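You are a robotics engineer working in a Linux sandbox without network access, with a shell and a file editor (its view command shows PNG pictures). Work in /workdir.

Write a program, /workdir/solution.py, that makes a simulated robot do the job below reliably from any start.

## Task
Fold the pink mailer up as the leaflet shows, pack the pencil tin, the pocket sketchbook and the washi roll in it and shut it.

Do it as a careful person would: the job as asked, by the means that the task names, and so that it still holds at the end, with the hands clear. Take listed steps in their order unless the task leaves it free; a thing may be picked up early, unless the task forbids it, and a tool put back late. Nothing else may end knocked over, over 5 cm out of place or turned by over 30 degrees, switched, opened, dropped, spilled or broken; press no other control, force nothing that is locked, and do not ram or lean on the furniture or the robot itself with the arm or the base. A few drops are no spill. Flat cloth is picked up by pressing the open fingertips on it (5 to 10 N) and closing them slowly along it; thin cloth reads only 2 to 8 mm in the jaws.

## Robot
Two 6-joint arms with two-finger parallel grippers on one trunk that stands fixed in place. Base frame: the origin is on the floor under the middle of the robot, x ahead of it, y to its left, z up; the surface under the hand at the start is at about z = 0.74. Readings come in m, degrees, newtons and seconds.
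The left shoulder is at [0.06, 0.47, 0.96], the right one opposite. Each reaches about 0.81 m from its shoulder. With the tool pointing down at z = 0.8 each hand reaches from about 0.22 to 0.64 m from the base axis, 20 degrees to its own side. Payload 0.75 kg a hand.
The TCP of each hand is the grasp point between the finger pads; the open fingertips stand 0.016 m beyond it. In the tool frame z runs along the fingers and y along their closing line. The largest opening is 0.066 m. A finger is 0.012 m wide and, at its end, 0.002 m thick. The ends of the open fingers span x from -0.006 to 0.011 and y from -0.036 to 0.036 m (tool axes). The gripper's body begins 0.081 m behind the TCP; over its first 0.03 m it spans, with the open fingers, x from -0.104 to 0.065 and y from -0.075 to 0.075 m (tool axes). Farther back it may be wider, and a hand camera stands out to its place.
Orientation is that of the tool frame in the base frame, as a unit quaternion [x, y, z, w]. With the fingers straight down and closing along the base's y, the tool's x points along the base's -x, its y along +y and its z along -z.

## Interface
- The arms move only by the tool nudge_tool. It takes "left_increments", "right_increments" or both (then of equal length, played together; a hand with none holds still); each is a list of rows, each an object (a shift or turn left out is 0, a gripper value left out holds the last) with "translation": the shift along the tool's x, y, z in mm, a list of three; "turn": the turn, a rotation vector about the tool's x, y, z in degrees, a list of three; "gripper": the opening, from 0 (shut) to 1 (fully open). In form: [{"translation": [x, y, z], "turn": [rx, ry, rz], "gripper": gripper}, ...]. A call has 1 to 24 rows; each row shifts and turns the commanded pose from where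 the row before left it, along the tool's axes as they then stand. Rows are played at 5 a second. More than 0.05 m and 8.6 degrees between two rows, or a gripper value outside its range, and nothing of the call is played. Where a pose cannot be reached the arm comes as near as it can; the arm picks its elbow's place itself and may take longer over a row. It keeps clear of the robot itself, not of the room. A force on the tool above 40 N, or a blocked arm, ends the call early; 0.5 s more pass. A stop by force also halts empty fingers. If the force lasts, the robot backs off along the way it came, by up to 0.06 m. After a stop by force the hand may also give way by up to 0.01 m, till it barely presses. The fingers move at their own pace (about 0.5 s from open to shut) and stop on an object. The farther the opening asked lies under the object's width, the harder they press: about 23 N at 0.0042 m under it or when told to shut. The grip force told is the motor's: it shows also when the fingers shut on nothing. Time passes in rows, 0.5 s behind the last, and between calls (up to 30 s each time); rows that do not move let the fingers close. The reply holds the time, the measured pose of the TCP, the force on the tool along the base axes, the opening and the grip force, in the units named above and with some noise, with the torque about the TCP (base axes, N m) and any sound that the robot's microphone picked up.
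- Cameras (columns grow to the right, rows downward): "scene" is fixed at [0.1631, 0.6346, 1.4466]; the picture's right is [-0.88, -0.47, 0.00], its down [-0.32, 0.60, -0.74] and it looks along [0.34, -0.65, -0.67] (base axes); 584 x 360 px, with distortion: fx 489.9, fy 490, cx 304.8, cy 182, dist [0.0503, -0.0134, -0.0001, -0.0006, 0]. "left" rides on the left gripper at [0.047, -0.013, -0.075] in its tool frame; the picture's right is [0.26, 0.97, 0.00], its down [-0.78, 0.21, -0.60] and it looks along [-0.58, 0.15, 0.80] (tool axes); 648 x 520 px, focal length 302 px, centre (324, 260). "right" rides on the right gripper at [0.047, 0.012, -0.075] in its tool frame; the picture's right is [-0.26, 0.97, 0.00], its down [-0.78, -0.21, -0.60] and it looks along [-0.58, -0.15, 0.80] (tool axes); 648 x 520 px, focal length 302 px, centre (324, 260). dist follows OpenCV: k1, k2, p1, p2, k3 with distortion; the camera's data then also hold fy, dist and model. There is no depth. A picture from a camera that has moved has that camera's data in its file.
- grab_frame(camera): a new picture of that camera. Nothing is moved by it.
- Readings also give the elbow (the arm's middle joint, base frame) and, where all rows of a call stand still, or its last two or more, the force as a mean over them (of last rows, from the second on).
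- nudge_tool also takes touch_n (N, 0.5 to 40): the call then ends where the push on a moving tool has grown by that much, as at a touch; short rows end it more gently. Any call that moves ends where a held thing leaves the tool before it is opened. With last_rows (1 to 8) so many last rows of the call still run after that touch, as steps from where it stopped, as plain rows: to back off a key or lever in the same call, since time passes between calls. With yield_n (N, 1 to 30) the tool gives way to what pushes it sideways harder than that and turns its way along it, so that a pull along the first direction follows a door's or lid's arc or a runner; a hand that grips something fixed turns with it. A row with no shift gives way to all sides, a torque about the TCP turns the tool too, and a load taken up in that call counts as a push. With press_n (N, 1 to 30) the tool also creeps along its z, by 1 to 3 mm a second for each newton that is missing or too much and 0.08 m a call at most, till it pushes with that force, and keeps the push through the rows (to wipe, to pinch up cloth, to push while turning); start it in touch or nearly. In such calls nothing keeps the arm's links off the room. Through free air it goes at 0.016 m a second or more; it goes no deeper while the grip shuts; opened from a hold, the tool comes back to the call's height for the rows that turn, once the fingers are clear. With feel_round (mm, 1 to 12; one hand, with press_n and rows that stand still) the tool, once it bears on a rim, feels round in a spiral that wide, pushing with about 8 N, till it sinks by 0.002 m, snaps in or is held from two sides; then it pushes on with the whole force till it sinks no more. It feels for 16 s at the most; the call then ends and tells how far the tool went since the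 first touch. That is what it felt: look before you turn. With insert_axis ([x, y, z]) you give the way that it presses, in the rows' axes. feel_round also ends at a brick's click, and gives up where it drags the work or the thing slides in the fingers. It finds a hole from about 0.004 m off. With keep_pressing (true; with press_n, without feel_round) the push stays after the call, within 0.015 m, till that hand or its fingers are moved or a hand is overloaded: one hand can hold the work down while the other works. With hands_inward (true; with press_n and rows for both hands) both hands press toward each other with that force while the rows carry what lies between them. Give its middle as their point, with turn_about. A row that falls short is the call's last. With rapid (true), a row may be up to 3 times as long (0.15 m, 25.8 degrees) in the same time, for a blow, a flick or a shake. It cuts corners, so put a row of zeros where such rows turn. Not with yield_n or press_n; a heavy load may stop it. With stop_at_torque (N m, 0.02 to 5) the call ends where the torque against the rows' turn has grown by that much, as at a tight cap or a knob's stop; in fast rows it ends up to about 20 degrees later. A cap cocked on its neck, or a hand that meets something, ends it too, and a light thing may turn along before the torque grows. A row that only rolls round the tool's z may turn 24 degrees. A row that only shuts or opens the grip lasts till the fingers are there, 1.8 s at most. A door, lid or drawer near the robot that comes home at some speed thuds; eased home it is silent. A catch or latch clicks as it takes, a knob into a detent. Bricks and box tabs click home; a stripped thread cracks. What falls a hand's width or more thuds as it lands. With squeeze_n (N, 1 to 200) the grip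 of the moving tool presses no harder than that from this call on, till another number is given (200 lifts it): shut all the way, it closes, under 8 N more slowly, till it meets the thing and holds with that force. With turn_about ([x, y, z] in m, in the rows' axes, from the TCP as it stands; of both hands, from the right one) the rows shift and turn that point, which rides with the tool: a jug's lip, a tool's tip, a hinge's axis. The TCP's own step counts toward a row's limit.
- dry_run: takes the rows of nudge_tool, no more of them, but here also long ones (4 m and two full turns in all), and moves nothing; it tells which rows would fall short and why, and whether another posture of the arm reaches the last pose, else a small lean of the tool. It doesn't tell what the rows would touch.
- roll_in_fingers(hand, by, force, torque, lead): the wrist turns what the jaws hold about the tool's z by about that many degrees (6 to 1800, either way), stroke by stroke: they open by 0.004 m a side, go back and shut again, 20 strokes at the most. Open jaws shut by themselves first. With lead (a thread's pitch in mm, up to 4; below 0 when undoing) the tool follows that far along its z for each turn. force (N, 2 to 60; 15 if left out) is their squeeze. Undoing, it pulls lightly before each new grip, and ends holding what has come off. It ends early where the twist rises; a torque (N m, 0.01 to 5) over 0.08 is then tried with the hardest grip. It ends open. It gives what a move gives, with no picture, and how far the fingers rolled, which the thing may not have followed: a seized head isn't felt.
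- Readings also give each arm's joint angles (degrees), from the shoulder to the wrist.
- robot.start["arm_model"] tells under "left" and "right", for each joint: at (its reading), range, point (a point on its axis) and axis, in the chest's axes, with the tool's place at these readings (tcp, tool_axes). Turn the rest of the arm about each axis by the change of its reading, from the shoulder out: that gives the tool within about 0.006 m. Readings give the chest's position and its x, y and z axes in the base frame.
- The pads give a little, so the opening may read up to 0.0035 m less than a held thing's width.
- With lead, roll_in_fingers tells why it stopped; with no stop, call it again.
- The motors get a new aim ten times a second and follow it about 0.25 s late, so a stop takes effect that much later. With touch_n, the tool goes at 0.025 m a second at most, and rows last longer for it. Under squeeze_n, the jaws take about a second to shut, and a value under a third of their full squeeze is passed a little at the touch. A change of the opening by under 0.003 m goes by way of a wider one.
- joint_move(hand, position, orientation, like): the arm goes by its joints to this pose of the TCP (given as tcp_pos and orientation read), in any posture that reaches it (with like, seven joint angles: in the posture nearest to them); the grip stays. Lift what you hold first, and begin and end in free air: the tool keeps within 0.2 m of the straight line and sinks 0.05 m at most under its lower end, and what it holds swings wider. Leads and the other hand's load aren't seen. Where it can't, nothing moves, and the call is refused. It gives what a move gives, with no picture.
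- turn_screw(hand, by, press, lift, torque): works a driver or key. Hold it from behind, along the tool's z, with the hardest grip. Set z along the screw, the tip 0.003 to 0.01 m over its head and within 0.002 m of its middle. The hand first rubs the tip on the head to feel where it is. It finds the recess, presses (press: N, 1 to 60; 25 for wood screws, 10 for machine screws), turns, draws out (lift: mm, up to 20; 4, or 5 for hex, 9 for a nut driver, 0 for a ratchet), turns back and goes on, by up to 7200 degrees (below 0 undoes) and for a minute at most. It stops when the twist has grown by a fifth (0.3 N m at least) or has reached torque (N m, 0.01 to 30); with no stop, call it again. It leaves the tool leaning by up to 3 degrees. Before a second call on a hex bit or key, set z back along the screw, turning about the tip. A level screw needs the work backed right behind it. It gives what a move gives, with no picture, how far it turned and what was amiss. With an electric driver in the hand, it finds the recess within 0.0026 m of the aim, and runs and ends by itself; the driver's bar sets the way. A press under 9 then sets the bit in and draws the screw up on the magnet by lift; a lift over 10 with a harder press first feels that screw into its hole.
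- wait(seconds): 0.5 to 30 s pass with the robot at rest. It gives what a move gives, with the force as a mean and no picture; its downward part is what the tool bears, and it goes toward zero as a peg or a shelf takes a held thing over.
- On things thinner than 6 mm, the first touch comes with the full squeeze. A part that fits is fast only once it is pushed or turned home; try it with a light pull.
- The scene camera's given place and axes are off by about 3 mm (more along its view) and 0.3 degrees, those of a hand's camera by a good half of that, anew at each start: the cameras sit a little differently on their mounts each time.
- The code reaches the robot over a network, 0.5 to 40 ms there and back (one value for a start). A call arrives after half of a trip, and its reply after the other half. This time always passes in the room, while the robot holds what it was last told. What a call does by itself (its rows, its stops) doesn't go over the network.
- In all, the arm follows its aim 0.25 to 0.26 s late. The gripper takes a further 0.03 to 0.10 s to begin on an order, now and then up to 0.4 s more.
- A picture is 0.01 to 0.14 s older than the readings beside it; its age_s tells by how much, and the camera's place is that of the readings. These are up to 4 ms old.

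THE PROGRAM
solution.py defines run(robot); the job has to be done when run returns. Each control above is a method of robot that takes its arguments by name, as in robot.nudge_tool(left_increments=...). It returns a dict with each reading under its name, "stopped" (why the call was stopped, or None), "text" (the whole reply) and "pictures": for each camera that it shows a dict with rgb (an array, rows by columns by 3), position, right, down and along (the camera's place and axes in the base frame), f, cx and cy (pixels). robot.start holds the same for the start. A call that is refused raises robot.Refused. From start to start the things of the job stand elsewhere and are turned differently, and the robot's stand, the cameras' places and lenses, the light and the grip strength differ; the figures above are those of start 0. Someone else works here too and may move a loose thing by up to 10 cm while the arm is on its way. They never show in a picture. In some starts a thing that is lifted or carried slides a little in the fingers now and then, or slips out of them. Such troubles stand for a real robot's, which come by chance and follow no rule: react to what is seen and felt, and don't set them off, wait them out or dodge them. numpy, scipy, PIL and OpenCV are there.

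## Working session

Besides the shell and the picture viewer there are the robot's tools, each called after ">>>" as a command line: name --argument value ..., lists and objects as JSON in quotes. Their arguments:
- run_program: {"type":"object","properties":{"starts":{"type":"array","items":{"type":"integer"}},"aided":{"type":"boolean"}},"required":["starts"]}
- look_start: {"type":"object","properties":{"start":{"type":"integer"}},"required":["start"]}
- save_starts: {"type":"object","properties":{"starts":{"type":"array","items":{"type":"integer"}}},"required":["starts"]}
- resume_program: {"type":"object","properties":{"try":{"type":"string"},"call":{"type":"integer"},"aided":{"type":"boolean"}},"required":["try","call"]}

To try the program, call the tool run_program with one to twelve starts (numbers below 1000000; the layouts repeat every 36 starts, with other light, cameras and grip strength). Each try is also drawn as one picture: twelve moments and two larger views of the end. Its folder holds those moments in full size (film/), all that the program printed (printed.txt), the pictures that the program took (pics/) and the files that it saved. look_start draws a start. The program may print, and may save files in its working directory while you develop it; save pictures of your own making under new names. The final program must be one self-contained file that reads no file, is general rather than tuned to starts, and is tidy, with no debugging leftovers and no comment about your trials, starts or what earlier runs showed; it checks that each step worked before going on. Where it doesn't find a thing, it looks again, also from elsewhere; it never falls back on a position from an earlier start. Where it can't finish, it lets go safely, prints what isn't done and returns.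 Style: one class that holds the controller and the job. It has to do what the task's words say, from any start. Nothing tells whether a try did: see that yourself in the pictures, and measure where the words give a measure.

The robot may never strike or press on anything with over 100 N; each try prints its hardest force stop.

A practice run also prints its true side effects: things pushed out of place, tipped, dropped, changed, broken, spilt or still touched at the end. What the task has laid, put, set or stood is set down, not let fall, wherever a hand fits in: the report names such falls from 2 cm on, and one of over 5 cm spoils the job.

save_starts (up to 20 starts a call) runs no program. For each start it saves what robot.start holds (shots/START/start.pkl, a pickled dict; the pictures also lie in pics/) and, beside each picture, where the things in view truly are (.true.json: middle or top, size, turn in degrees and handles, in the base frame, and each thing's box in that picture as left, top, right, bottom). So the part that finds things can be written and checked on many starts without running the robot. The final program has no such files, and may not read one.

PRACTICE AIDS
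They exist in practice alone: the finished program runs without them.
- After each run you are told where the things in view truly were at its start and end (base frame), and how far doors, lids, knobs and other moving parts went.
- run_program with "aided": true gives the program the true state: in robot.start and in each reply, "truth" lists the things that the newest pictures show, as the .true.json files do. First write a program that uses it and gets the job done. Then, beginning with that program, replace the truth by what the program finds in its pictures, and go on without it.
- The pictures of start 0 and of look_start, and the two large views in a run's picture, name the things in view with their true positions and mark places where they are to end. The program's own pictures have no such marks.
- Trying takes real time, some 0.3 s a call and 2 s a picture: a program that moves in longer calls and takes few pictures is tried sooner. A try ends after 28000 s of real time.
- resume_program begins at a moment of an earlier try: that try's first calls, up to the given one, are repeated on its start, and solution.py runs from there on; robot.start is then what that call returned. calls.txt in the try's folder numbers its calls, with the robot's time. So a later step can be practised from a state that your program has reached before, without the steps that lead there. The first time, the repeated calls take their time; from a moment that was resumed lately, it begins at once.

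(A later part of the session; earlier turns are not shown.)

```bash
cd /workdir; for n in 0 3 4 5 13 14 15 19 20 22; do echo "== $n"; ./o 120_start$n | grep -a "rolled\|released\|seat\|click\|braced" | cut -c1-150 | head -24; done
```

```text
== 0
317 braced 116 0.0 [2.4 2.8 -1.1] FW=93 BW=58 LFE=90 LBE=86
328 braced 116 0.1 [0.6 1.6 -1.5] BW=93 FW=72
339 braced 116 21.7 [1.3 -0.4 1.1] FW=87 BW=80
356 braced 116 22.8 [-1.1 1.4 0.4] BW=88 FW=88
377 rolled 33.0 [-2.3 0.4 -1. ] LOW=89 LIW=62 LWT=98 LFE=89 LBE=89 FW=89 BW=89
380 released 8.8 [1.3 -0.9 0.7] LIW=110 LOW=90 LWT=70 LFE=90 LBE=90 FW=89
380 seat 1.9 [-80. 0. 32.] [0. 64.3 -76.6] [-76. 24. 68.5] [-51.2 -13.7 -84.8] [85.9 -8.2 -50.5]
386 seated gap 12.5 12.6 0.8 LIW=106 LOW=90 LWT=69 LFE=90 LBE=90 FW=81 BW=81
388 seated gap 8 8.5 13.4 LIW=110 LOW=90 LWT=70 LFE=90 LBE=90 FW=81 BW=81
396 seated 0 26 31.5 [-1.8 -1.6 -1. ] LIW=108 LOW=90 LWT=72 LFE=90 LBE=90 BW=81 FW=81
398 seated gap 12.5 12.5 0.0 LIW=102 LOW=90 LWT=78 LFE=90 LBE=90 BW=82 FW=82
400 seated gap 0 8.5 22.7 LIW=102 LOW=90 LWT=78 LFE=90 LBE=90 BW=82 FW=82
401 NOTE heard: click
402 seated gap 12.5 12.6 0.1 LIW=97 LOW=90 LWT=82 LFE=90 LBE=90 BW=82 FW=82
== 3
363 braced 116 0.2 [1.1 0.7 -1.3] FW=93 BW=59 LFE=90 LBE=86
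373 braced 116 0.1 [-2. 1.6 0.2] BW=93 FW=73
383 braced 116 22.5 [-1.3 1.3 2. ] BW=91 FW=84
403 rolled 32.6 [0.3 0.9 0.9] LIW=78 LOW=88 LWT=77 LBE=89 LFE=89 BW=91 FW=85
406 released 8.5 [1.6 0.7 0.4] LIW=111 LOW=90 LWT=69 LBE=90 LFE=90 BW=91 FW=85
406 seat 1.4 [-80. 8. 32.] [0. 71.9 -69.5] [-76. 36. 68.5] [-53. 0. -84.8] [84.8 0. -53. ]
412 seated gap 12.5 12.7 1.2 LIW=114 LWT=60 LOW=90 LFE=90 LBE=90 FW=82 BW=82
414 seated gap 8 8.9 4.1 LIW=118 LWT=62 LOW=90 LFE=90 LBE=90 FW=81 BW=82
422 seated 0 26 30.5 [-0.4 1.1 1.2] LWT=72 LIW=108 LOW=90 LFE=90 LBE=90 BW=81 FW=81
424 seated gap 12.5 12.1 0.0 LWT=75 LIW=104 LOW=90 LFE=90 LBE=90 BW=81 FW=81
426 seated gap 0 8.3 26.0 LWT=76 LIW=104 LOW=90 LFE=90 LBE=90 BW=82 FW=82
427 NOTE heard: click
428 seated gap 12.5 12.3 0.0 LWT=80 LIW=99 LOW=90 LFE=90 LBE=90 BW=82 FW=82
480 rolled 33.0 [1.7 2.4 0.9] RIW=70 ROW=89 RBE=89 RWT=85 RFE=89 BW=82
483 released 8.6 [1. 2.6 1.7] RIW=110 ROW=90 RBE=90 RWT=70 RFE=90 BW=82
483 seat 4.1 [80. 8. 32.] [0. 71.9 -69.5] [76. 24. 68.5] [51.2 -13.7 -84.8] [85.9 8.2 50.5]
489 seated gap 12.5 12.7 0.9 RIW=104 ROW=90 RWT=70 RBE=89 RFE=89 BW=82 FW=82
491 seated gap 8 9.4 3.4 RIW=110 ROW=90 RWT=70 RBE=90 RFE=90 BW=82 FW=82
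497 NOTE heard: click
498 seated 0 11 14.7 [0.6 -2.9 -2.2] RIW=100 ROW=90 RWT=80 RBE=89 RFE=89 BW=82 FW=82
== 4
281 braced 116 0.1 [1. 1. -2.] BW=93 FW=72
292 braced 116 22.3 [2. 0.7 0. ] BW=86 FW=82
311 rolled 33.4 [-0.3 3.5 2.5] LIW=61 LOW=89 LWT=93 LBE=89 LFE=90 BW=88 FW=84
314 released 8.4 [1.3 2.2 3.5] LIW=109 LOW=90 LWT=71 LBE=90 LFE=90 BW=88 FW=84
314 seat 4.1 [-80. 8. 32.] [0. 71.9 -69.5] [-76. 24. 68.5] [-51.2 -13.7 -84.8] [-85.9 8.2 50.5]
320 seated gap 12.5 13.3 1.5 LIW=102 LOW=89 LWT=72 LFE=89 LBE=89 FW=81 BW=81
322 seated gap 8 8.6 2.4 LIW=111 LOW=90 LWT=70 LFE=90 LBE=90 FW=81 BW=81
332 seated 0 26 29.0 [-0.9 -1.7 -0.4] LIW=110 LOW=90 LWT=70 LFE=90 LBE=90 BW=81 FW=81
334 seated gap 12.5 12.4 0.1 LWT=76 LIW=104 LOW=90 LBE=90 LFE=90 BW=81 FW=81
336 seated gap 0 8.6 21.8 LWT=77 LIW=104 LOW=90 LBE=90 LFE=90 BW=82 FW=82
337 NOTE heard: click
338 seated gap 12.5 12.5 0.2 LWT=80 LIW=99 LOW=90 LBE=90 LFE=90 BW=82 FW=82
389 rolled 33.0 [2.2 1.5 -0.2] RIW=70 ROW=89 RWT=85 RBE=89 RFE=89 BW=82 FW=82
392 released 8.7 [0.8 1.3 0.7] RIW=110 ROW=90 RWT=70 RBE=90 RFE=90 BW=82 FW=82
392 seat 4.1 [80. 8. 32.] [0. 71.9 -69.5] [76. 24. 68.5] [51.2 -13.7 -84.8] [85.9 8.2 50.5]
398 seated gap 12.5 13.0 0.6 RIW=104 ROW=90 RWT=70 RFE=89 RBE=89 FW=82 BW=82
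400 seated gap 8 8.5 18.7 RIW=110 ROW=90 RWT=70 RFE=90 RBE=90 FW=82 BW=82
408 NOTE heard: click
409 seated 0 21 26.9 [-0.2 -0.3 -1.4] RIW=99 ROW=90 RWT=81 RFE=89 RBE=89 BW=82 FW=82
== 5
302 braced 116 0.0 [2.4 -0. -4. ] FW=93 BW=59 LFE=90 LBE=84
312 braced 116 0.0 [0.3 1.5 -2.4] BW=93 FW=72
324 braced 116 22.5 [0.7 -0. -1.3] BW=88 FW=88
345 rolled 33.0 [-2. 2.6 1.8] LOW=89 LIW=57 LWT=98 LBE=89 LFE=89 BW=89 FW=90
349 released 18.8 [3. -0.6 2.5] LIW=78 LOW=89 LWT=88 LFE=89 LBE=89 FW=88 BW=87
352 released 16.6 [1.7 1.7 1.9] LIW=90 LOW=89 LWT=79 LBE=89 LFE=89 BW=87 FW=87
355 released 8.5 [0.2 0.7 -1.2] LOW=90 LIW=110 LBE=90 LWT=71 LFE=90 BW=86 FW=84
355 seat 1.3 [-80. -8. 32.] [0. 53. -84.8] [-76. 36. 68.5] [-64.3 0. -76.6] [-65.4 52. 54.9]
361 seated gap 12.5 13.2 3.3 LIW=102 LOW=90 LWT=72 LFE=89 LBE=89 FW=81 BW=81
363 seated gap 8 8.4 13.1 LIW=110 LOW=90 LWT=70 LFE=90 LBE=90 FW=81 BW=81
371 seated 0 16 1.5 [6.1 -1.9 -18.6] LIW=109 LOW=90 LWT=71 LFE=90 LBE=90 BW=81 FW=81
374 seated gap 0 8.4 13.0 LIW=110 LOW=90 LWT=70 LFE=90 LBE=90 BW=81 FW=81
376 seated gap 12.5 15.4 0.4 LIW=108 LOW=90 LWT=70 LFE=89 LBE=89 BW=81 FW=81
378 seated gap 8 9.1 4.2 LIW=110 LWT=70 LOW=90 LFE=90 LBE=90 BW=81 FW=81
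383 seated -2.5 6 2.1 [2.2 -2.1 -9.7] LIW=110 LWT=70 LOW=90 LFE=90 LBE=90 BW=81 FW=81
386 seated gap 0 8.5 21.3 LIW=110 LWT=70 LOW=90 LFE=90 LBE=90 BW=81 FW=81
388 seated gap 12.5 13.3 1.9 LIW=101 LWT=73 LOW=89 LFE=89 LBE=89 BW=81 FW=81
390 seated gap 8 8.9 6.8 LIW=111 LWT=69 LOW=90 LFE=90 LBE=90 BW=81 FW=81
397 seated 2.5 26 31.2 [-0.3 1.6 -0.5] LIW=108 LWT=73 LOW=90 LFE=90 LBE=90 BW=81 FW=81
399 seated gap 12.5 13.2 0.0 LWT=77 LIW=102 LOW=90 LBE=90 LFE=90 BW=82 FW=82
401 seated gap 0 8.6 20.5 LWT=77 LIW=103 LOW=90 LBE=90 LFE=90 BW=82 FW=82
402 NOTE heard: click
403 seated gap 12.5 12.7 0.2 LIW=98 LOW=90 LWT=81 LBE=89 LFE=89 BW=82 FW=82
453 rolled 33.0 [2.4 2.3 -0.4] RIW=71 ROW=89 RBE=89 RWT=85 RFE=89 BW=82
== 13
307 braced 116 0.3 [2. 1.6 -0.3] FW=93 BW=59 LFE=89 LBE=86
317 braced 116 0.0 [0. 2.7 -0.3] BW=93 FW=72
327 braced 116 22.7 [0.5 1.2 0.8] BW=86 FW=86
347 rolled 33.2 [-2.3 2.6 0.8] LOW=89 LIW=59 LWT=98 LBE=89 LFE=89 BW=87 FW=87
352 released 8.7 [0.5 0. 0.6] LIW=110 LOW=90 LWT=70 LFE=90 LBE=90 FW=84 BW=84
352 seat 2.1 [-80. 0. 32.] [0. 64.3 -76.6] [-76. 24. 68.5] [-51.2 -13.7 -84.8] [85.9 -8.2 -50.5]
358 seated gap 12.5 13.0 0.9 LIW=104 LOW=90 LWT=71 LFE=89 LBE=89 FW=81 BW=81
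360 seated gap 8 8.5 16.0 LIW=111 LOW=90 LWT=69 LFE=90 LBE=90 FW=81 BW=81
367 seated 0 21 28.6 [-0.9 -1. 0.1] LIW=110 LOW=90 LWT=70 LFE=90 LBE=90 BW=81 FW=81
369 seated gap 12.5 12.7 0.0 LIW=104 LOW=90 LWT=75 LFE=90 LBE=90 BW=81 FW=81
371 seated gap 0 8.3 30.9 LIW=104 LOW=90 LWT=76 LFE=90 LBE=90 BW=82 FW=82
373 seated gap 12.5 12.2 0.0 LIW=99 LOW=90 LWT=80 LFE=90 LBE=90 BW=82 FW=82
374 NOTE heard: click
427 rolled 33.0 [3. 2.9 -0.4] RIW=73 ROW=89 RBE=89 RWT=85 RFE=89 BW=82
430 released 8.6 [-0.2 1.7 1.6] RIW=111 ROW=90 RWT=69 RBE=90 RFE=90 BW=82
430 seat 4.1 [80. 8. 32.] [0. 71.9 -69.5] [76. 24. 68.5] [51.2 -13.7 -84.8] [85.9 8.2 50.5]
436 seated gap 12.5 12.7 0.9 RIW=107 ROW=90 RWT=68 RFE=89 RBE=89 FW=82 BW=82
438 seated gap 8 8.5 15.8 RIW=114 ROW=90 RWT=66 RFE=90 RBE=90 FW=82 BW=82
447 NOTE heard: click
448 seated 0 26 29.2 [0.5 -3.4 -2.2] RIW=101 ROW=90 RWT=80 RFE=90 RBE=90 BW=82 FW=82
== 14
399 braced 116 0.3 [1.5 0.1 -0.3] FW=93 BW=58 LFE=88
411 braced 116 0.0 [-0.5 0.9 -0.3] BW=93 FW=73
423 braced 116 21.9 [-1.8 1.3 1.2] BW=90 FW=87
443 rolled 32.7 [-2.6 2.1 0.5] LIW=81 LOW=88 LBE=89 LWT=77 LFE=89 BW=91
446 released 8.6 [1.5 1.1 0. ] LIW=111 LOW=90 LBE=90 LWT=69 LFE=90 BW=91
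446 seat 1.2 [-80. 0. 32.] [0. 64.3 -76.6] [-76. 36. 68.5] [-64.3 0. -76.6] [76.6 0. -64.3]
452 seated gap 12.5 12.7 0.9 LIW=108 LOW=90 LWT=66 LFE=89 LBE=89 FW=81 BW=81
454 seated gap 8 8.5 13.1 LIW=112 LOW=90 LWT=68 LFE=90 LBE=90 FW=81 BW=81
461 seated 0 21 27.2 [-1.1 -1.3 0.6] LIW=112 LOW=90 LWT=68 LFE=90 LBE=90 BW=81 FW=81
463 seated gap 12.5 12.8 0.0 LIW=109 LOW=90 LWT=70 LFE=90 LBE=90 BW=81 FW=81
465 seated gap 0 8.4 24.9 LIW=112 LOW=90 LWT=68 LFE=90 LBE=90 BW=81 FW=81
467 seated gap 12.5 12.8 1.4 LIW=104 LOW=90 LWT=71 LFE=90 LBE=90 BW=81 FW=81
470 seated gap 0 8.1 20.9 LIW=112 LOW=90 LWT=68 LFE=90 LBE=90 BW=81 FW=81
472 seated gap 12.5 13.0 1.7 LIW=111 LWT=63 LOW=90 LFE=90 LBE=90 BW=80 FW=80
474 seated gap 8 8.1 13.3 LIW=116 LWT=64 LOW=90 LFE=90 LBE=90 BW=80 FW=80
478 seated -2.5 6 1.1 [4.1 -3.8 -8.8] LIW=116 LWT=63 LOW=90 LFE=90 LBE=90 BW=80 FW=80
481 seated gap 0 8.1 13.2 LIW=117 LWT=63 LOW=90 LFE=90 LBE=90 BW=80 FW=80
483 seated gap 12.5 13.1 1.9 LIW=112 LWT=61 LOW=90 LFE=90 LBE=90 BW=80 FW=80
485 seated gap 8 8.5 11.6 LIW=117 LWT=63 LOW=90 LFE=90 LBE=90 BW=80 FW=80
492 seated 2.5 21 28.4 [-1.8 0.2 2.7] LIW=116 LWT=64 LOW=90 LFE=90 LBE=90 BW=80 FW=80
494 seated gap 12.5 12.7 0.4 LIW=109 LWT=67 LOW=90 LFE=90 LBE=90 BW=80 FW=80
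496 seated gap 0 8.4 25.1 LIW=113 LWT=67 LOW=90 LFE=90 LBE=90 BW=80 FW=80
498 seated gap 12.5 12.3 1.0 LWT=68 LIW=108 LOW=90 LFE=90 LBE=90 BW=81 FW=81
501 seated gap 0 8.5 11.6 LIW=113 LWT=66 LOW=90 LFE=90 LBE=90 BW=81 FW=81
== 15
327 braced 116 0.0 [1.3 -0.2 -0.9] FW=93 BW=60 LFE=89 LBE=85
337 braced 116 0.0 [-0.2 3.3 0.9] BW=93 FW=73
347 braced 116 23.0 [-0.1 3.1 2.6] BW=90 FW=82
367 rolled 33.2 [-0.6 1.5 -0.2] LOW=89 LIW=70 LWT=88 LBE=89 LFE=89 BW=91 FW=83
370 released 8.6 [2.9 0.6 1.6] LIW=111 LOW=90 LWT=69 LBE=90 LFE=90 BW=91 FW=83
370 seat 2.2 [-80. 8. 32.] [0. 71.9 -69.5] [-76. 36. 68.5] [-53. 0. -84.8] [-84.8 0. 53. ]
376 seated gap 12.5 12.5 2.4 LIW=108 LOW=90 LWT=66 LFE=89 LBE=89 FW=80 BW=80
378 seated gap 8 8.7 16.3 LIW=114 LOW=90 LWT=66 LFE=90 LBE=90 FW=80 BW=80
387 seated 0 26 27.7 [-2.1 -2.8 -0.8] LIW=111 LOW=90 LWT=69 LFE=90 LBE=90 BW=80 FW=80
389 seated gap 12.5 12.6 0.0 LIW=103 LWT=76 LOW=90 LFE=90 LBE=90 BW=81 FW=81
391 seated gap 0 8.3 32.5 LIW=103 LWT=77 LOW=90 LFE=90 LBE=90 BW=82 FW=82
392 NOTE heard: click
393 seated gap 12.5 12.3 0.0 LWT=83 LIW=97 LOW=90 LFE=90 LBE=90 BW=82 FW=82
441 rolled 32.6 [1.7 0.9 -0.5] RIW=73 ROW=89 RBE=89 RWT=85 RFE=89 BW=82 FW=82
444 released 8.6 [-0.5 1.4 0.3] RIW=111 ROW=90 RBE=90 RWT=69 RFE=90 BW=82 FW=82
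444 seat 5.4 [80. 0. 32.] [0. 64.3 -76.6] [76. 36. 68.5] [51.2 -13.7 -84.8] [85.9 8.2 50.5]
450 seated gap 12.5 12.1 1.2 RIW=107 ROW=90 RWT=70 RFE=89 RBE=89 FW=82 BW=82
452 seated gap 8 8.4 16.5 RIW=113 ROW=90 RWT=67 RFE=90 RBE=90 FW=82 BW=82
462 seated 0 26 3.0 [-17.7 -16.6 -50.2] RIW=106 ROW=90 RWT=74 RFE=89 RBE=89 BW=82 FW=82
465 seated gap 0 8.7 17.2 RIW=107 ROW=90 RWT=74 RFE=90 RBE=90 BW=82 FW=82
467 seated gap 12.5 12.8 1.3 RIW=105 ROW=90 RWT=70 RFE=89 RBE=89 BW=82 FW=82
469 seated gap 8 8.4 14.8 RIW=111 ROW=90 RWT=69 RFE=90 RBE=90 BW=82 FW=82
472 seated -2.5 6 2.5 [-3.9 -4.5 -11.4] RIW=111 ROW=90 RWT=69 RFE=90 RBE=90 BW=82 FW=82
475 seated gap 0 8.4 15.8 RIW=112 ROW=90 RWT=68 RFE=90 RBE=90 BW=82 FW=82
== 19
286 braced 116 0.0 [2.6 -0.7 -2.7] FW=93 BW=59 LFE=92 LIW=19
297 braced 116 0.1 [0.2 1.9 -1. ] BW=93 FW=73
307 braced 116 23.1 [1. 0.3 0. ] BW=87 FW=84
328 rolled 32.7 [-1.6 0.3 1.5] LOW=89 LIW=61 LWT=96 LBE=89 LFE=90 BW=88 FW=85
331 released 8.7 [1.3 -0.6 4.1] LIW=109 LOW=90 LWT=71 LBE=90 LFE=90 BW=88 FW=85
331 seat 3.0 [-80. 8. 32.] [0. 71.9 -69.5] [-76. 24. 68.5] [-28.8 -28.8 -91.4] [86.2 33.8 -37.8]
337 seated gap 12.5 12.8 2.5 LIW=103 LOW=90 LWT=72 LFE=89 LBE=89 FW=81 BW=81
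339 seated gap 8 8.5 16.6 LIW=110 LOW=90 LWT=70 LFE=90 LBE=90 FW=81 BW=81
347 seated 0 26 30.9 [-0.1 -0.9 -1.8] LIW=108 LOW=90 LWT=72 LFE=90 LBE=90 BW=81 FW=81
349 seated gap 12.5 12.7 0.2 LIW=102 LOW=90 LWT=77 LFE=90 LBE=90 BW=82 FW=82
351 seated gap 0 8.1 33.0 LIW=102 LOW=90 LWT=79 LFE=89 LBE=89 BW=82 FW=82
352 NOTE heard: click
353 seated gap 12.5 12.1 0.0 LIW=96 LOW=90 LWT=83 LFE=89 LBE=89 BW=82 FW=82
403 rolled 33.1 [2.7 2.6 2. ] RIW=68 ROW=89 RWT=87 RBE=89 RFE=89 BW=83 FW=83
406 released 8.3 [-0.6 2.1 3.5] RIW=110 ROW=90 RWT=70 RBE=90 RFE=90 BW=83 FW=83
406 seat 3.1 [80. 8. 32.] [0. 71.9 -69.5] [76. 24. 68.5] [51.2 -13.7 -84.8] [85.9 8.2 50.5]
412 seated gap 12.5 12.6 1.0 RIW=105 ROW=90 RWT=70 RFE=89 RBE=89 FW=82 BW=83
414 seated gap 8 8.4 17.2 RIW=110 ROW=90 RWT=70 RFE=90 RBE=90 FW=82 BW=83
425 seated 0 26 27.7 [-0.6 -1.1 -1.6] RIW=102 ROW=90 RWT=79 RFE=90 RBE=90 BW=83 FW=82
426 NOTE heard: click
427 seated gap 12.5 12.6 0.0 RIW=94 ROW=90 RWT=86 RFE=90 RBE=90 BW=83 FW=83
== 20
314 braced 116 0.1 [3. 2. -1.] FW=93 BW=60 LFE=88 LBE=82
326 braced 116 0.2 [-0.2 2.7 -1.2] BW=93 FW=72
338 braced 116 23.1 [2. 0.7 0.8] FW=89 BW=84
357 rolled 33.3 [-1.7 1.9 1.5] LIW=58 LOW=89 LWT=96 LFE=89 LBE=90 FW=91 BW=85
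360 released 8.5 [-0.1 0.9 2.4] LIW=109 LOW=90 LWT=71 LFE=90 LBE=90 FW=90 BW=85
360 seat 4.7 [-80. 8. 32.] [0. 64.3 -76.6] [-76. 36. 68.5] [-51.2 -13.7 -84.8] [-85.9 8.2 50.5]
366 seated gap 12.5 13.0 0.8 LIW=103 LOW=90 LWT=72 LFE=89 LBE=89 FW=81 BW=81
368 seated gap 8 8.7 2.8 LIW=111 LOW=90 LWT=70 LFE=90 LBE=90 FW=81 BW=81
378 seated 0 26 31.7 [0.6 -2.3 -0.5] LIW=104 LWT=77 LOW=90 LFE=90 LBE=90 BW=82 FW=82
379 NOTE heard: click
380 seated gap 12.5 12.2 0.0 LWT=80 LIW=99 LOW=90 LFE=89 LBE=90 BW=82 FW=82
432 rolled 33.3 [2.1 2.4 2.4] RIW=72 ROW=89 RWT=85 RBE=89 RFE=89 BW=82
435 released 8.4 [-1.1 2.1 2.5] RIW=113 ROW=90 RWT=67 RBE=90 RFE=90 BW=82
435 seat 5.7 [80. 0. 32.] [0. 64.3 -76.6] [76. 36. 68.5] [51.2 -13.7 -84.8] [85.9 8.2 50.5]
441 seated gap 12.5 12.7 1.5 RIW=105 ROW=90 RWT=69 RFE=89 RBE=89 FW=82 BW=82
443 seated gap 8 8.7 20.6 RIW=111 ROW=90 RWT=69 RFE=90 RBE=90 FW=82 BW=82
453 NOTE heard: click
454 seated 0 26 30.0 [-1.5 -1.5 -3.2] RIW=97 RWT=83 ROW=90 RFE=89 RBE=89 BW=82 FW=82
== 22
282 braced 116 0.0 [-0.8 1.8 0.3] BW=93 FW=71
292 braced 116 23.3 [-0.3 0.3 1.3] BW=87 FW=85 LFE=89
313 rolled 32.5 [-1.8 2.1 1.1] LIW=58 LOW=89 LWT=98 LBE=89 LFE=89 BW=88 FW=86
316 released 8.5 [0.9 1. 2.9] LIW=110 LOW=90 LWT=70 LBE=90 LFE=90 BW=88 FW=86
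316 seat 2.6 [-80. 8. 32.] [0. 71.9 -69.5] [-76. 36. 68.5] [-35.2 -20.3 -91.4] [83.5 37.2 -40.5]
322 seated gap 12.5 12.8 2.1 LIW=102 LOW=90 LWT=72 LFE=89 LBE=89 FW=81 BW=81
324 seated gap 8 8.5 16.3 LIW=112 LOW=90 LWT=68 LFE=90 LBE=90 FW=81 BW=81
332 seated 0 26 29.4 [0. 1.1 -0.1] LIW=110 LOW=90 LWT=71 LFE=90 LBE=90 BW=81 FW=81
334 seated gap 12.5 12.5 0.1 LIW=108 LOW=90 LWT=70 LFE=89 LBE=90 BW=81 FW=81
336 seated gap 0 8.3 33.4 LIW=110 LOW=90 LWT=71 LFE=90 LBE=90 BW=81 FW=81
338 seated gap 12.5 12.3 0.1 LIW=108 LOW=90 LWT=71 LFE=89 LBE=89 BW=81 FW=81
341 seated gap 0 8.0 32.9 LIW=111 LOW=90 LWT=69 LFE=90 LBE=90 BW=81 FW=81
343 seated gap 12.5 12.4 0.7 LIW=105 LOW=90 LWT=70 LFE=89 LBE=89 BW=81 FW=81
345 seated gap 8 8.5 12.8 LIW=111 LOW=90 LWT=69 LFE=90 LBE=90 BW=81 FW=81
350 seated -2.5 11 2.7 [6.2 -4.7 -14.2] LIW=111 LOW=90 LWT=69 LFE=90 LBE=90 BW=81 FW=81
353 seated gap 0 8.5 11.8 LIW=111 LOW=90 LWT=69 LFE=90 LBE=90 BW=81 FW=81
355 seated gap 12.5 13.0 1.2 LIW=106 LOW=90 LWT=68 LFE=90 LBE=90 BW=81 FW=81
357 seated gap 8 8.5 15.8 LIW=114 LOW=90 LWT=66 LFE=90 LBE=90 BW=81 FW=81
365 seated 2.5 26 31.0 [-0. -0.7 1.1] LIW=111 LOW=90 LWT=69 LFE=90 LBE=90 BW=81 FW=81
367 seated gap 12.5 12.3 0.0 LIW=107 LOW=90 LWT=72 LFE=90 LBE=90 BW=81 FW=81
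369 seated gap 0 8.0 32.6 LIW=108 LOW=90 LWT=73 LFE=90 LBE=90 BW=81 FW=81
371 seated gap 12.5 12.2 0.2 LIW=101 LOW=90 LWT=78 LFE=90 LBE=90 BW=82 FW=82
374 seated gap 0 8.3 32.7 LIW=104 LOW=90 LWT=76 LFE=89 LBE=89 FW=82 BW=82
376 seated gap 12.5 12.6 0.1 LIW=104 LOW=90 LWT=75 LFE=89 LBE=89 FW=82 BW=82
```

```bash
cd /workdir; ./o 120_start0 402 476 | grep -v " \. " | cut -c1-200; ./o 120_start0 440 456 | cut -c1-200; echo; ./o 120_start1 | awk '$1>=150 && $1<=340' | cut -c1-200
```

```text
402 seated gap 12.5 12.6 0.1 LIW=97 LOW=90 LWT=82 LFE=90 LBE=90 BW=82 FW=82
406 travel right 31 14 15
407 travel left 24 12 6
408 travel right 40 14 6
412 LOOK 1139/1274 (336,-48,-89) d(-4,-2,0) FW=83 BW=83 LOW=90 LWT=86(!82) LIW=94(!97) RFE=89 RBE=93 err -0.6 -0.9 0.3
412 place [345. 0.]
412 MARK 958s rss374
412 slide right 6 6 {'front wall': (82.78149483816338)} [0. 12.6 -99.2]
412 travel left 40 14 10
413 travel right 40 14 14
419 pinched 1.9 [2.2 1.4 0.5]
422 travel right 40 14 14
423 travel left 40 14 7
424 travel right 40 14 7
428 LOOK 1030/1177 (345,-1,-90) d(1,-0,-0) FW=83 LWT=86(!82) LIW=94(!97) RLW=13 RIW=18 err -0.3 -1.2 0.2
428 MARK STAGE roll the right wall over 981s rss374
428 MARK folding the right outer wall 981s rss374
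428 plan right 5.0 hold [-81. 0. 67.] [40.7 0. -91.4]
428 tool [-37.5 -0. -92.7]
428 travel left 28 14 26
434 travel right 30 14 6
439 pressed [-1.7 -0.2 -0. ] [0.6 -0. -0.4]
442 travel left 30 14 3
443 travel right 33 14 3
447 LOOK 1063/1202 (345,-2,-90) d(1,1,-0) LWT=86(!82) LIW=94(!97) ROW=43 RWT=2 RIW=19 err -0.6 -1.2 0.2
447 MARK locking the right wall 1018s rss374
447 plan right 5.0 hold [-81. 0. 67.] [40.7 0. -91.4]
447 travel left 28 14 3
451 travel right 2 1 10
455 STOP row 22 (right hand): the force on the tool passed its limit at 41 N (the r
455 TROUBLE stopped in row 22 (right hand): the forc
459 travel left 30 14 3
460 travel right 40 14 4
464 LOOK 346/1104 (361,46,-87) d(-48,15,4) L=-53(!-50) LWT=86(!82) LIW=94(!97) RFE=78 RBE=99 RLW=19 ROW=68 RWT=75(!46) RIW=83(!2) err 16.3 -1.3 6.3
464 LOOK 988/1093 (361,63,-93) d(-65,15,-3) LWT=86(!82) LIW=94(!97) ROW=51 RWT=38(!46) RIW=11(!2) err -1.1 -1.7 0.1
464 MARK locking the right wall 1049s rss374
464 plan right 5.0 hold [-81. 0. 67.9] [40.7 0. -91.4]
464 travel left 35 14 6
468 travel right 16 11 6
473 STOP row 19 (right hand): the force on the tool passed its limit at 40 N (the r
473 TROUBLE stopped in row 19 (right hand): the forc
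440 . r 11 F [0.5 0.7 -3.3] ask [0. 0. 0.] tip [128.4 -19.3 155.8] miss [-1.4 0.7 3. ] gap 66.1 bias [-0.3 0.7 -0.3]
441 . l 3 F [1.2 -1.3 -2.8] ask [0. 0. 0.] tip [-78.3 2.4 77.2] miss [1.9 2.3 0.6] gap 0.1 bias [-0. -0.1 0.2]
442 . l 3 F [0.9 -1.6 -3.2] ask [0. 0. 0.] tip [-95.1 2.3 143.8] miss [0.5 1.9 3.8] gap 0.1 bias [-0. -0.1 0.2]
442 travel left 30 14 3
443 . l 4 F [3.9 -4.4 0.1] ask [0. 0. 0.] tip [-114.7 1.6 217.1] miss [1.4 -2.1 1.5] gap 66.1 bias [-0. -0.1 0.2]
443 travel right 33 14 3
444 . r 4 F [0.5 1.1 -2.3] ask [0. 0. 0.] tip [114.4 -3.3 217.2] miss [0.1 2.6 2.2] gap 66.1 bias [-0.3 0.7 -0.3]
447 LOOK 1063/1202 (345,-2,-90) d(1,1,-0) LWT=86(!82) LIW=94(!97) ROW=43 RWT=2 RIW=19 err -0.6 -1.2 0.2
447 MARK locking the right wall 1018s rss374
447 plan right 5.0 hold [-81. 0. 67.] [40.7 0. -91.4]
447 travel left 28 14 3
448 . l 4 F [-4.3 2.7 -0.4] ask [0. 0. 0.] tip [-95.6 -0.6 138.3] miss [1. -0.6 -2.1] gap 0.0 bias [-0.1 -0. 0.2]
449 . l 3 F [0.8 -1.2 2.7] ask [0. 0. 0.] tip [-84.4 -0.8 77.5] miss [-1.3 -0.8 0.7] gap 0.0 bias [-0.1 -0.1 0.2]
450 . l 4 F [0.9 -0.9 2.2] ask [0. 0. -8.] tip [-85.4 -5. 59.7] miss [-4.4 -5. -7.3] gap 0.0 bias [-0.1 -0.1 0.2]
451 . l 1 F [1.2 -0.3 1.5] ask [0. 0. -18.] tip [-90.7 -10.7 46.9] miss [-9.7 -10.7 -20.1] gap 0.0 bias [-0.1 -0.1 0.2]
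451 travel right 2 1 10
452 . r 11 F [1.5 0.4 2.7] ask [0. 0. 0.] tip [191.7 5.1 82.4] miss [-1.2 -3.6 1.2] gap 13.2 bias [-0.2 0.7 -0.2]
453 . r 2 F [-2.2 -2.1 1.7] ask [0. 0. 0.] tip [161.2 4.4 59.4] miss [-1.6 -4.2 -1.8] gap 13.2 bias [-0.3 0.8 -0.3]
454 . r 1 F [0.1 -0.6 -3.9] ask [0. 0. 0.] tip [162.3 9.7 61.8] miss [-0.5 1.1 0.7] gap 13.2 bias [-0.3 0.8 -0.3]
455 STOP row 22 (right hand): the force on the tool passed its limit at 41 N (the r
455 . r 23 F [0.6 0.9 5.4] ask [-0. -1.8 -0.8] tip [69.8 24.7 64.7] miss [-2.2 16.6 39.7] gap 33.1 bias [-0.3 0.8 -0.3]
455 TROUBLE stopped in row 22 (right hand): the forc
456 . l 3 F [-0.2 0.8 -3. ] ask [0. 0. 0.] tip [-100.8 -4.3 51.9] miss [-0.6 -0.2 -2.2] gap 0.0 bias [0. 0. 0.]

156 carried 18 50.2 [5.9 1.7 -0.5]
163 LOOK 741/891 (277,-112,-89) d(-0,1,1) LFE=1(!23) LIW=13(!18) RLW=14 err 0.4 -0.8 0.0
163 MARK folding the back wall 369s rss172
172 pressed [2.1 -0.8 1.7] [2.9 1.5 0.3]
180 LOOK 894/1040 (272,-113,-92) d(0,-6,-3) BW=40 L=2 LFE=2(!22) RLW=22 err -0.5 -0.5 -0.0
180 MARK folding the back wall 415s rss172
189 pressed [-0.4 7.8 12. ] [0.2 1.2 -0.4]
197 LOOK 814/1009 (273,-114,-92) d(2,1,0) BW=71 L=3 LFE=2(!22) LBE=-1(!-4) RBE=-2 RLW=21 err -0.2 0.2 -0.0
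197 place [373. -110.]
197 MARK 465s rss347
197 slide right 6 6 {'right inner wall': (42.0)} [-72.9 0. -68.4]
203 pinched 1.8 [0.3 2.6 0.9]
211 LOOK 914/1095 (368,-108,-89) d(-2,-5,1) FW=47 LFE=2(!22) LIW=19 RLW=22 RIW=20 err -0.6 -0.3 0.2
211 MARK folding the front wall 504s rss347
221 pressed [-2.2 -11.7 -3. ] [-4.1 6.9 -0.5]
230 LOOK 889/1061 (393,-106,-80) d(-2,25,10) FW=51 LFE=2(!22) err -1.1 0.1 -0.3
230 MARK folding the front wall 552s rss347
237 pressed [-2.2 -6.8 -2.2] [-5.3 9. -0.1]
245 LOOK 950/1070 (421,-99,-69) d(-1,28,11) FW=53 LFE=2(!22) err -0.6 0.1 -0.1
245 MARK folding the front wall 592s rss347
254 pressed [3.7 -3.9 -1.2] [-4.2 9.9 -1. ]
263 LOOK 906/978 (448,-87,-57) d(-1,30,12) FW=55 LFE=2(!21) err -1.1 0.0 0.1
263 AGAIN folding the front wall: it did not hold
268 LOOK 932/976 (448,-87,-57) d(-0,0,-0) LFE=2(!21) err -1.3 0.0 -0.0
268 place [373. -110.]
268 MARK 656s rss347
268 slide left 6 5.5 {'left inner wall': (42.0)} [71.1 -30.9 -63.2]
274 pinched 2.2 [0.8 -0.3 1.4]
282 LOOK 986/1118 (375,-112,-90) d(2,2,0) FW=54 LFE=2(!21) LIW=22 RLW=22 RIW=19 err -1.2 -0.4 -0.5
282 MARK folding the front wall 704s rss347
289 pressed [-3.2 -11.1 -0.8] [-4.9 8.4 -0.2]
298 LOOK 874/998 (399,-110,-80) d(-2,24,10) FW=55 LFE=2(!21) err -1.2 0.0 0.1
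298 MARK folding the front wall 740s rss347
308 pressed [-2. -5.3 -0.1] [-4.9 10. -0.8]
317 LOOK 939/1019 (428,-104,-69) d(-2,29,11) FW=55 LFE=2(!21) err -1.3 -0.1 0.0
317 MARK folding the front wall 787s rss347
324 pressed [1.7 -5.2 -2. ] [-2.7 9.6 -0.8]
333 LOOK 919/980 (453,-93,-59) d(-1,28,10) FW=57 LFE=2(!20) RIW=21(!18) err -1.2 -0.0 0.1
333 AGAIN folding the front wall: it did not hold
338 LOOK 947/989 (453,-93,-59) d(-0,0,-0) LFE=2(!20) RWT=-2(!1) err -1.3 0.0 -0.0
338 place [373. -110.]
338 MARK 833s rss347
338 slide left 6 6 {'left inner wall': (42.0)} [70.9 -30.9 -63.4]
```

```bash
cd /workdir; ./o 120_start15 | awk '$1>=478 && $1<=510' | cut -c1-200; ./o 120_start15 | grep survey; echo; ./o 120_start22 | awk '$1>=450 && $1<=600' | cut -c1-200;  ./o 120_start22 | grep survey; cat dev/t81.py
```

```text
479 seated gap 8 8.3 15.4 RIW=114 ROW=90 RWT=65 RFE=90 RBE=90 BW=82 FW=82
486 seated 2.5 26 27.2 [0.1 -1.2 -2.3] RIW=102 ROW=90 RWT=78 RFE=89 RBE=89 BW=82 FW=82
487 NOTE heard: click
488 seated gap 12.5 12.7 0.1 RIW=96 ROW=90 RWT=83 RFE=89 RBE=89 BW=82 FW=82
497 LOOK 1113/1244 (337,-3,-90) d(1,-2,0) LWT=86(!81) LIW=94(!99) ROW=90 RWT=86 RIW=94 err 0.3 1.2 -0.2
497 MARK STAGE pack the things 1154s rss392
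497 packing place [-20. 340. 0. -20. 340. -45. -20. 295. -30. -20. 295. -70. -20. 285. -70. -20. 295. -105. -20. 285. -110. -20. 285. -150.]
497 place [340. 0.]
497 MARK pencil tin 1157s rss392
500 TROUBLE the pencil tin is out of reach
505 LOOK 1118/1247 (337,-3,-90) d(-0,-0,-0) LWT=86(!81) LIW=94(!99) err 0.1 1.1 -0.3
508 TROUBLE the pencil tin is out of reach
41 survey 0.0 227.5 603.2 [551.8 128.8] -97.5

450 seated gap 8 8.5 12.6 RIW=111 ROW=90 RWT=69 RFE=90 RBE=90 FW=82 BW=82
460 seated 0 26 29.2 [-0.3 -0.2 -1. ] RIW=102 ROW=90 RWT=78 RFE=90 RBE=90 BW=82 FW=82
461 NOTE heard: click
462 seated gap 12.5 12.8 0.0 RIW=98 ROW=90 RWT=81 RFE=90 RBE=90 BW=82 FW=82
471 LOOK 1088/1235 (324,-52,-91) d(1,1,-1) LWT=86(!82) LIW=94(!97) ROW=90 RWT=86(!82) RIW=94(!98) err 0.2 -0.4 -0.4
471 MARK STAGE pack the things 1098s rss336
471 packing place [3.7 340. -55. ]
471 place [340. -55.]
471 MARK 1099s rss336
471 slide right 6 6 {'front wall': (82.57776245624413)} [0. 12.9 -99.2]
477 pinched 2.2 [1.6 1. -1.6]
486 LOOK 938/1080 (342,-54,-90) d(-1,2,-0) FW=83 LWT=86(!82) LIW=94(!97) RLW=16 RWT=86(!82) RIW=94(!98) err -0.2 -1.3 -0.3
486 MARK pencil tin 1122s rss336
489 pack pencil tin 4.3 [49.8 4.4 -86.6] [-14.7 34.2 -92.8]
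492 again 3.7 [-0.3 1.9 0. ]
495 gripped 33.4 [0.4 3. -0.5]
499 put 33.4 [-1.2 -2.7 -3.7]
504 MARK pocket sketchbook 1163s rss336
507 pack pocket sketchbook 3.7 [7.3 -35.3 -93.3] [10.2 34.2 -93.4]
509 again 3.1 [0.6 0.1 0. ]
512 gripped 49.8 [-2.3 0.8 -1.6]
517 put 49.8 [1.6 -1.9 3.6]
522 MARK washi roll 1189s rss336
525 pack washi roll 6.0 [9.3 14.7 -98.5] [10.7 17.4 -97.9]
527 again 2.2 [0.9 -0.7 0. ]
531 gripped 43.3 [0.8 2. -0.2]
535 put 43.3 [-1.2 -0.3 -0.6]
545 LOOK 1049/1170 (342,-57,-90) d(3,-0,1) LWT=85(!82) LIW=94(!97) RWT=86(!82) RIW=94(!98) err -0.2 -1.4 -0.5
545 MARK STAGE fold the lid's wings and flap 1218s rss336
545 place [340. -55.]
545 MARK folding the lid's flaps 1218s rss336
552 lid held 1.8 [0.8 0.4 -0.4] LLW=0 L=-49 BW=82 TF=-1 RLW=17
559 pinched 2.4 [-0.1 1.2 -0.2]
562 bent 2.4 [0.2 -0.3 1.2] LLW=0 RLW=-16 L=-48 TF=139 BW=82
565 TROUBLE the right lid wing is out of reach
572 LOOK 897/1037 (342,-57,-90) d(-0,0,-0) L=-49 TF=74 LLW=0 LWT=86(!82) LIW=94(!97) RLW=-3 RWT=86(!82) RIW=94(!98) err -0.4 -1.3 0.4
572 MARK folding the lid's flaps 1274s rss336
578 lid held 1.7 [1. 1.7 -1.2] LLW=0 L=-50 BW=82 TF=73
578 TROUBLE the right lid wing is out of reach
585 LOOK 898/1038 (342,-57,-90) d(0,1,-0) L=-50 TF=74 LLW=0 LWT=86(!82) LIW=94(!97) RLW=-3 RWT=86(!82) RIW=94(!98) err -0.5 -1.4 0.4
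585 MARK folding the lid's flaps 1292s rss336
591 lid held 1.6 [1. 0.7 -0.3] LLW=0 L=-50 TF=73 BW=82
591 TROUBLE the right lid wing is out of reach
598 LOOK 876/1026 (343,-57,-90) d(0,0,-0) L=-50 TF=73 LLW=0 LWT=86(!82) LIW=94(!97) RLW=-3 RWT=86(!82) RIW=94(!98) err -0.3 -1.3 0.2
598 AGAIN folding the lid's flaps: the right lid wing is out of reach
38 survey 0.0 185.3 584.0 [384. 117.1] -90.2
from fake import *
import feas
st=pickle.load(open(f'/workdir/runs/{sys.argv[1]}/state{sys.argv[2]}.pkl','rb'))
class G(feas.F):
    def say(s,*a):
        if a[0]=='pack': print(*a)
    def shot(s,*a): raise Halt('ok')
    def ranked(s,hand,strokes,touched=(),enough=10.):
        r=super().ranked(hand,strokes,touched,enough); s.rooms.append(round(r[0][0]) if r else None)
        if len(sys.argv)>3 and not r: Off.explain(s,hand,strokes[0],touched)
        return r
s=G(st['box']); s.rooms=[]
for k in 'fold','ahead','front','rear','tray','places','latched': setattr(s,k,st[k])
print({ab(k):round(v) for k,v in s.fold.items()},s.box[:2,3],s.rear,s.ahead,s.tray.pose[:2,3])
for name in THINGS:
    s.rooms=[]
    try: s.pack(name)
    except Halt as e: print(e,s.rooms)
    s.packed.append(name)
```

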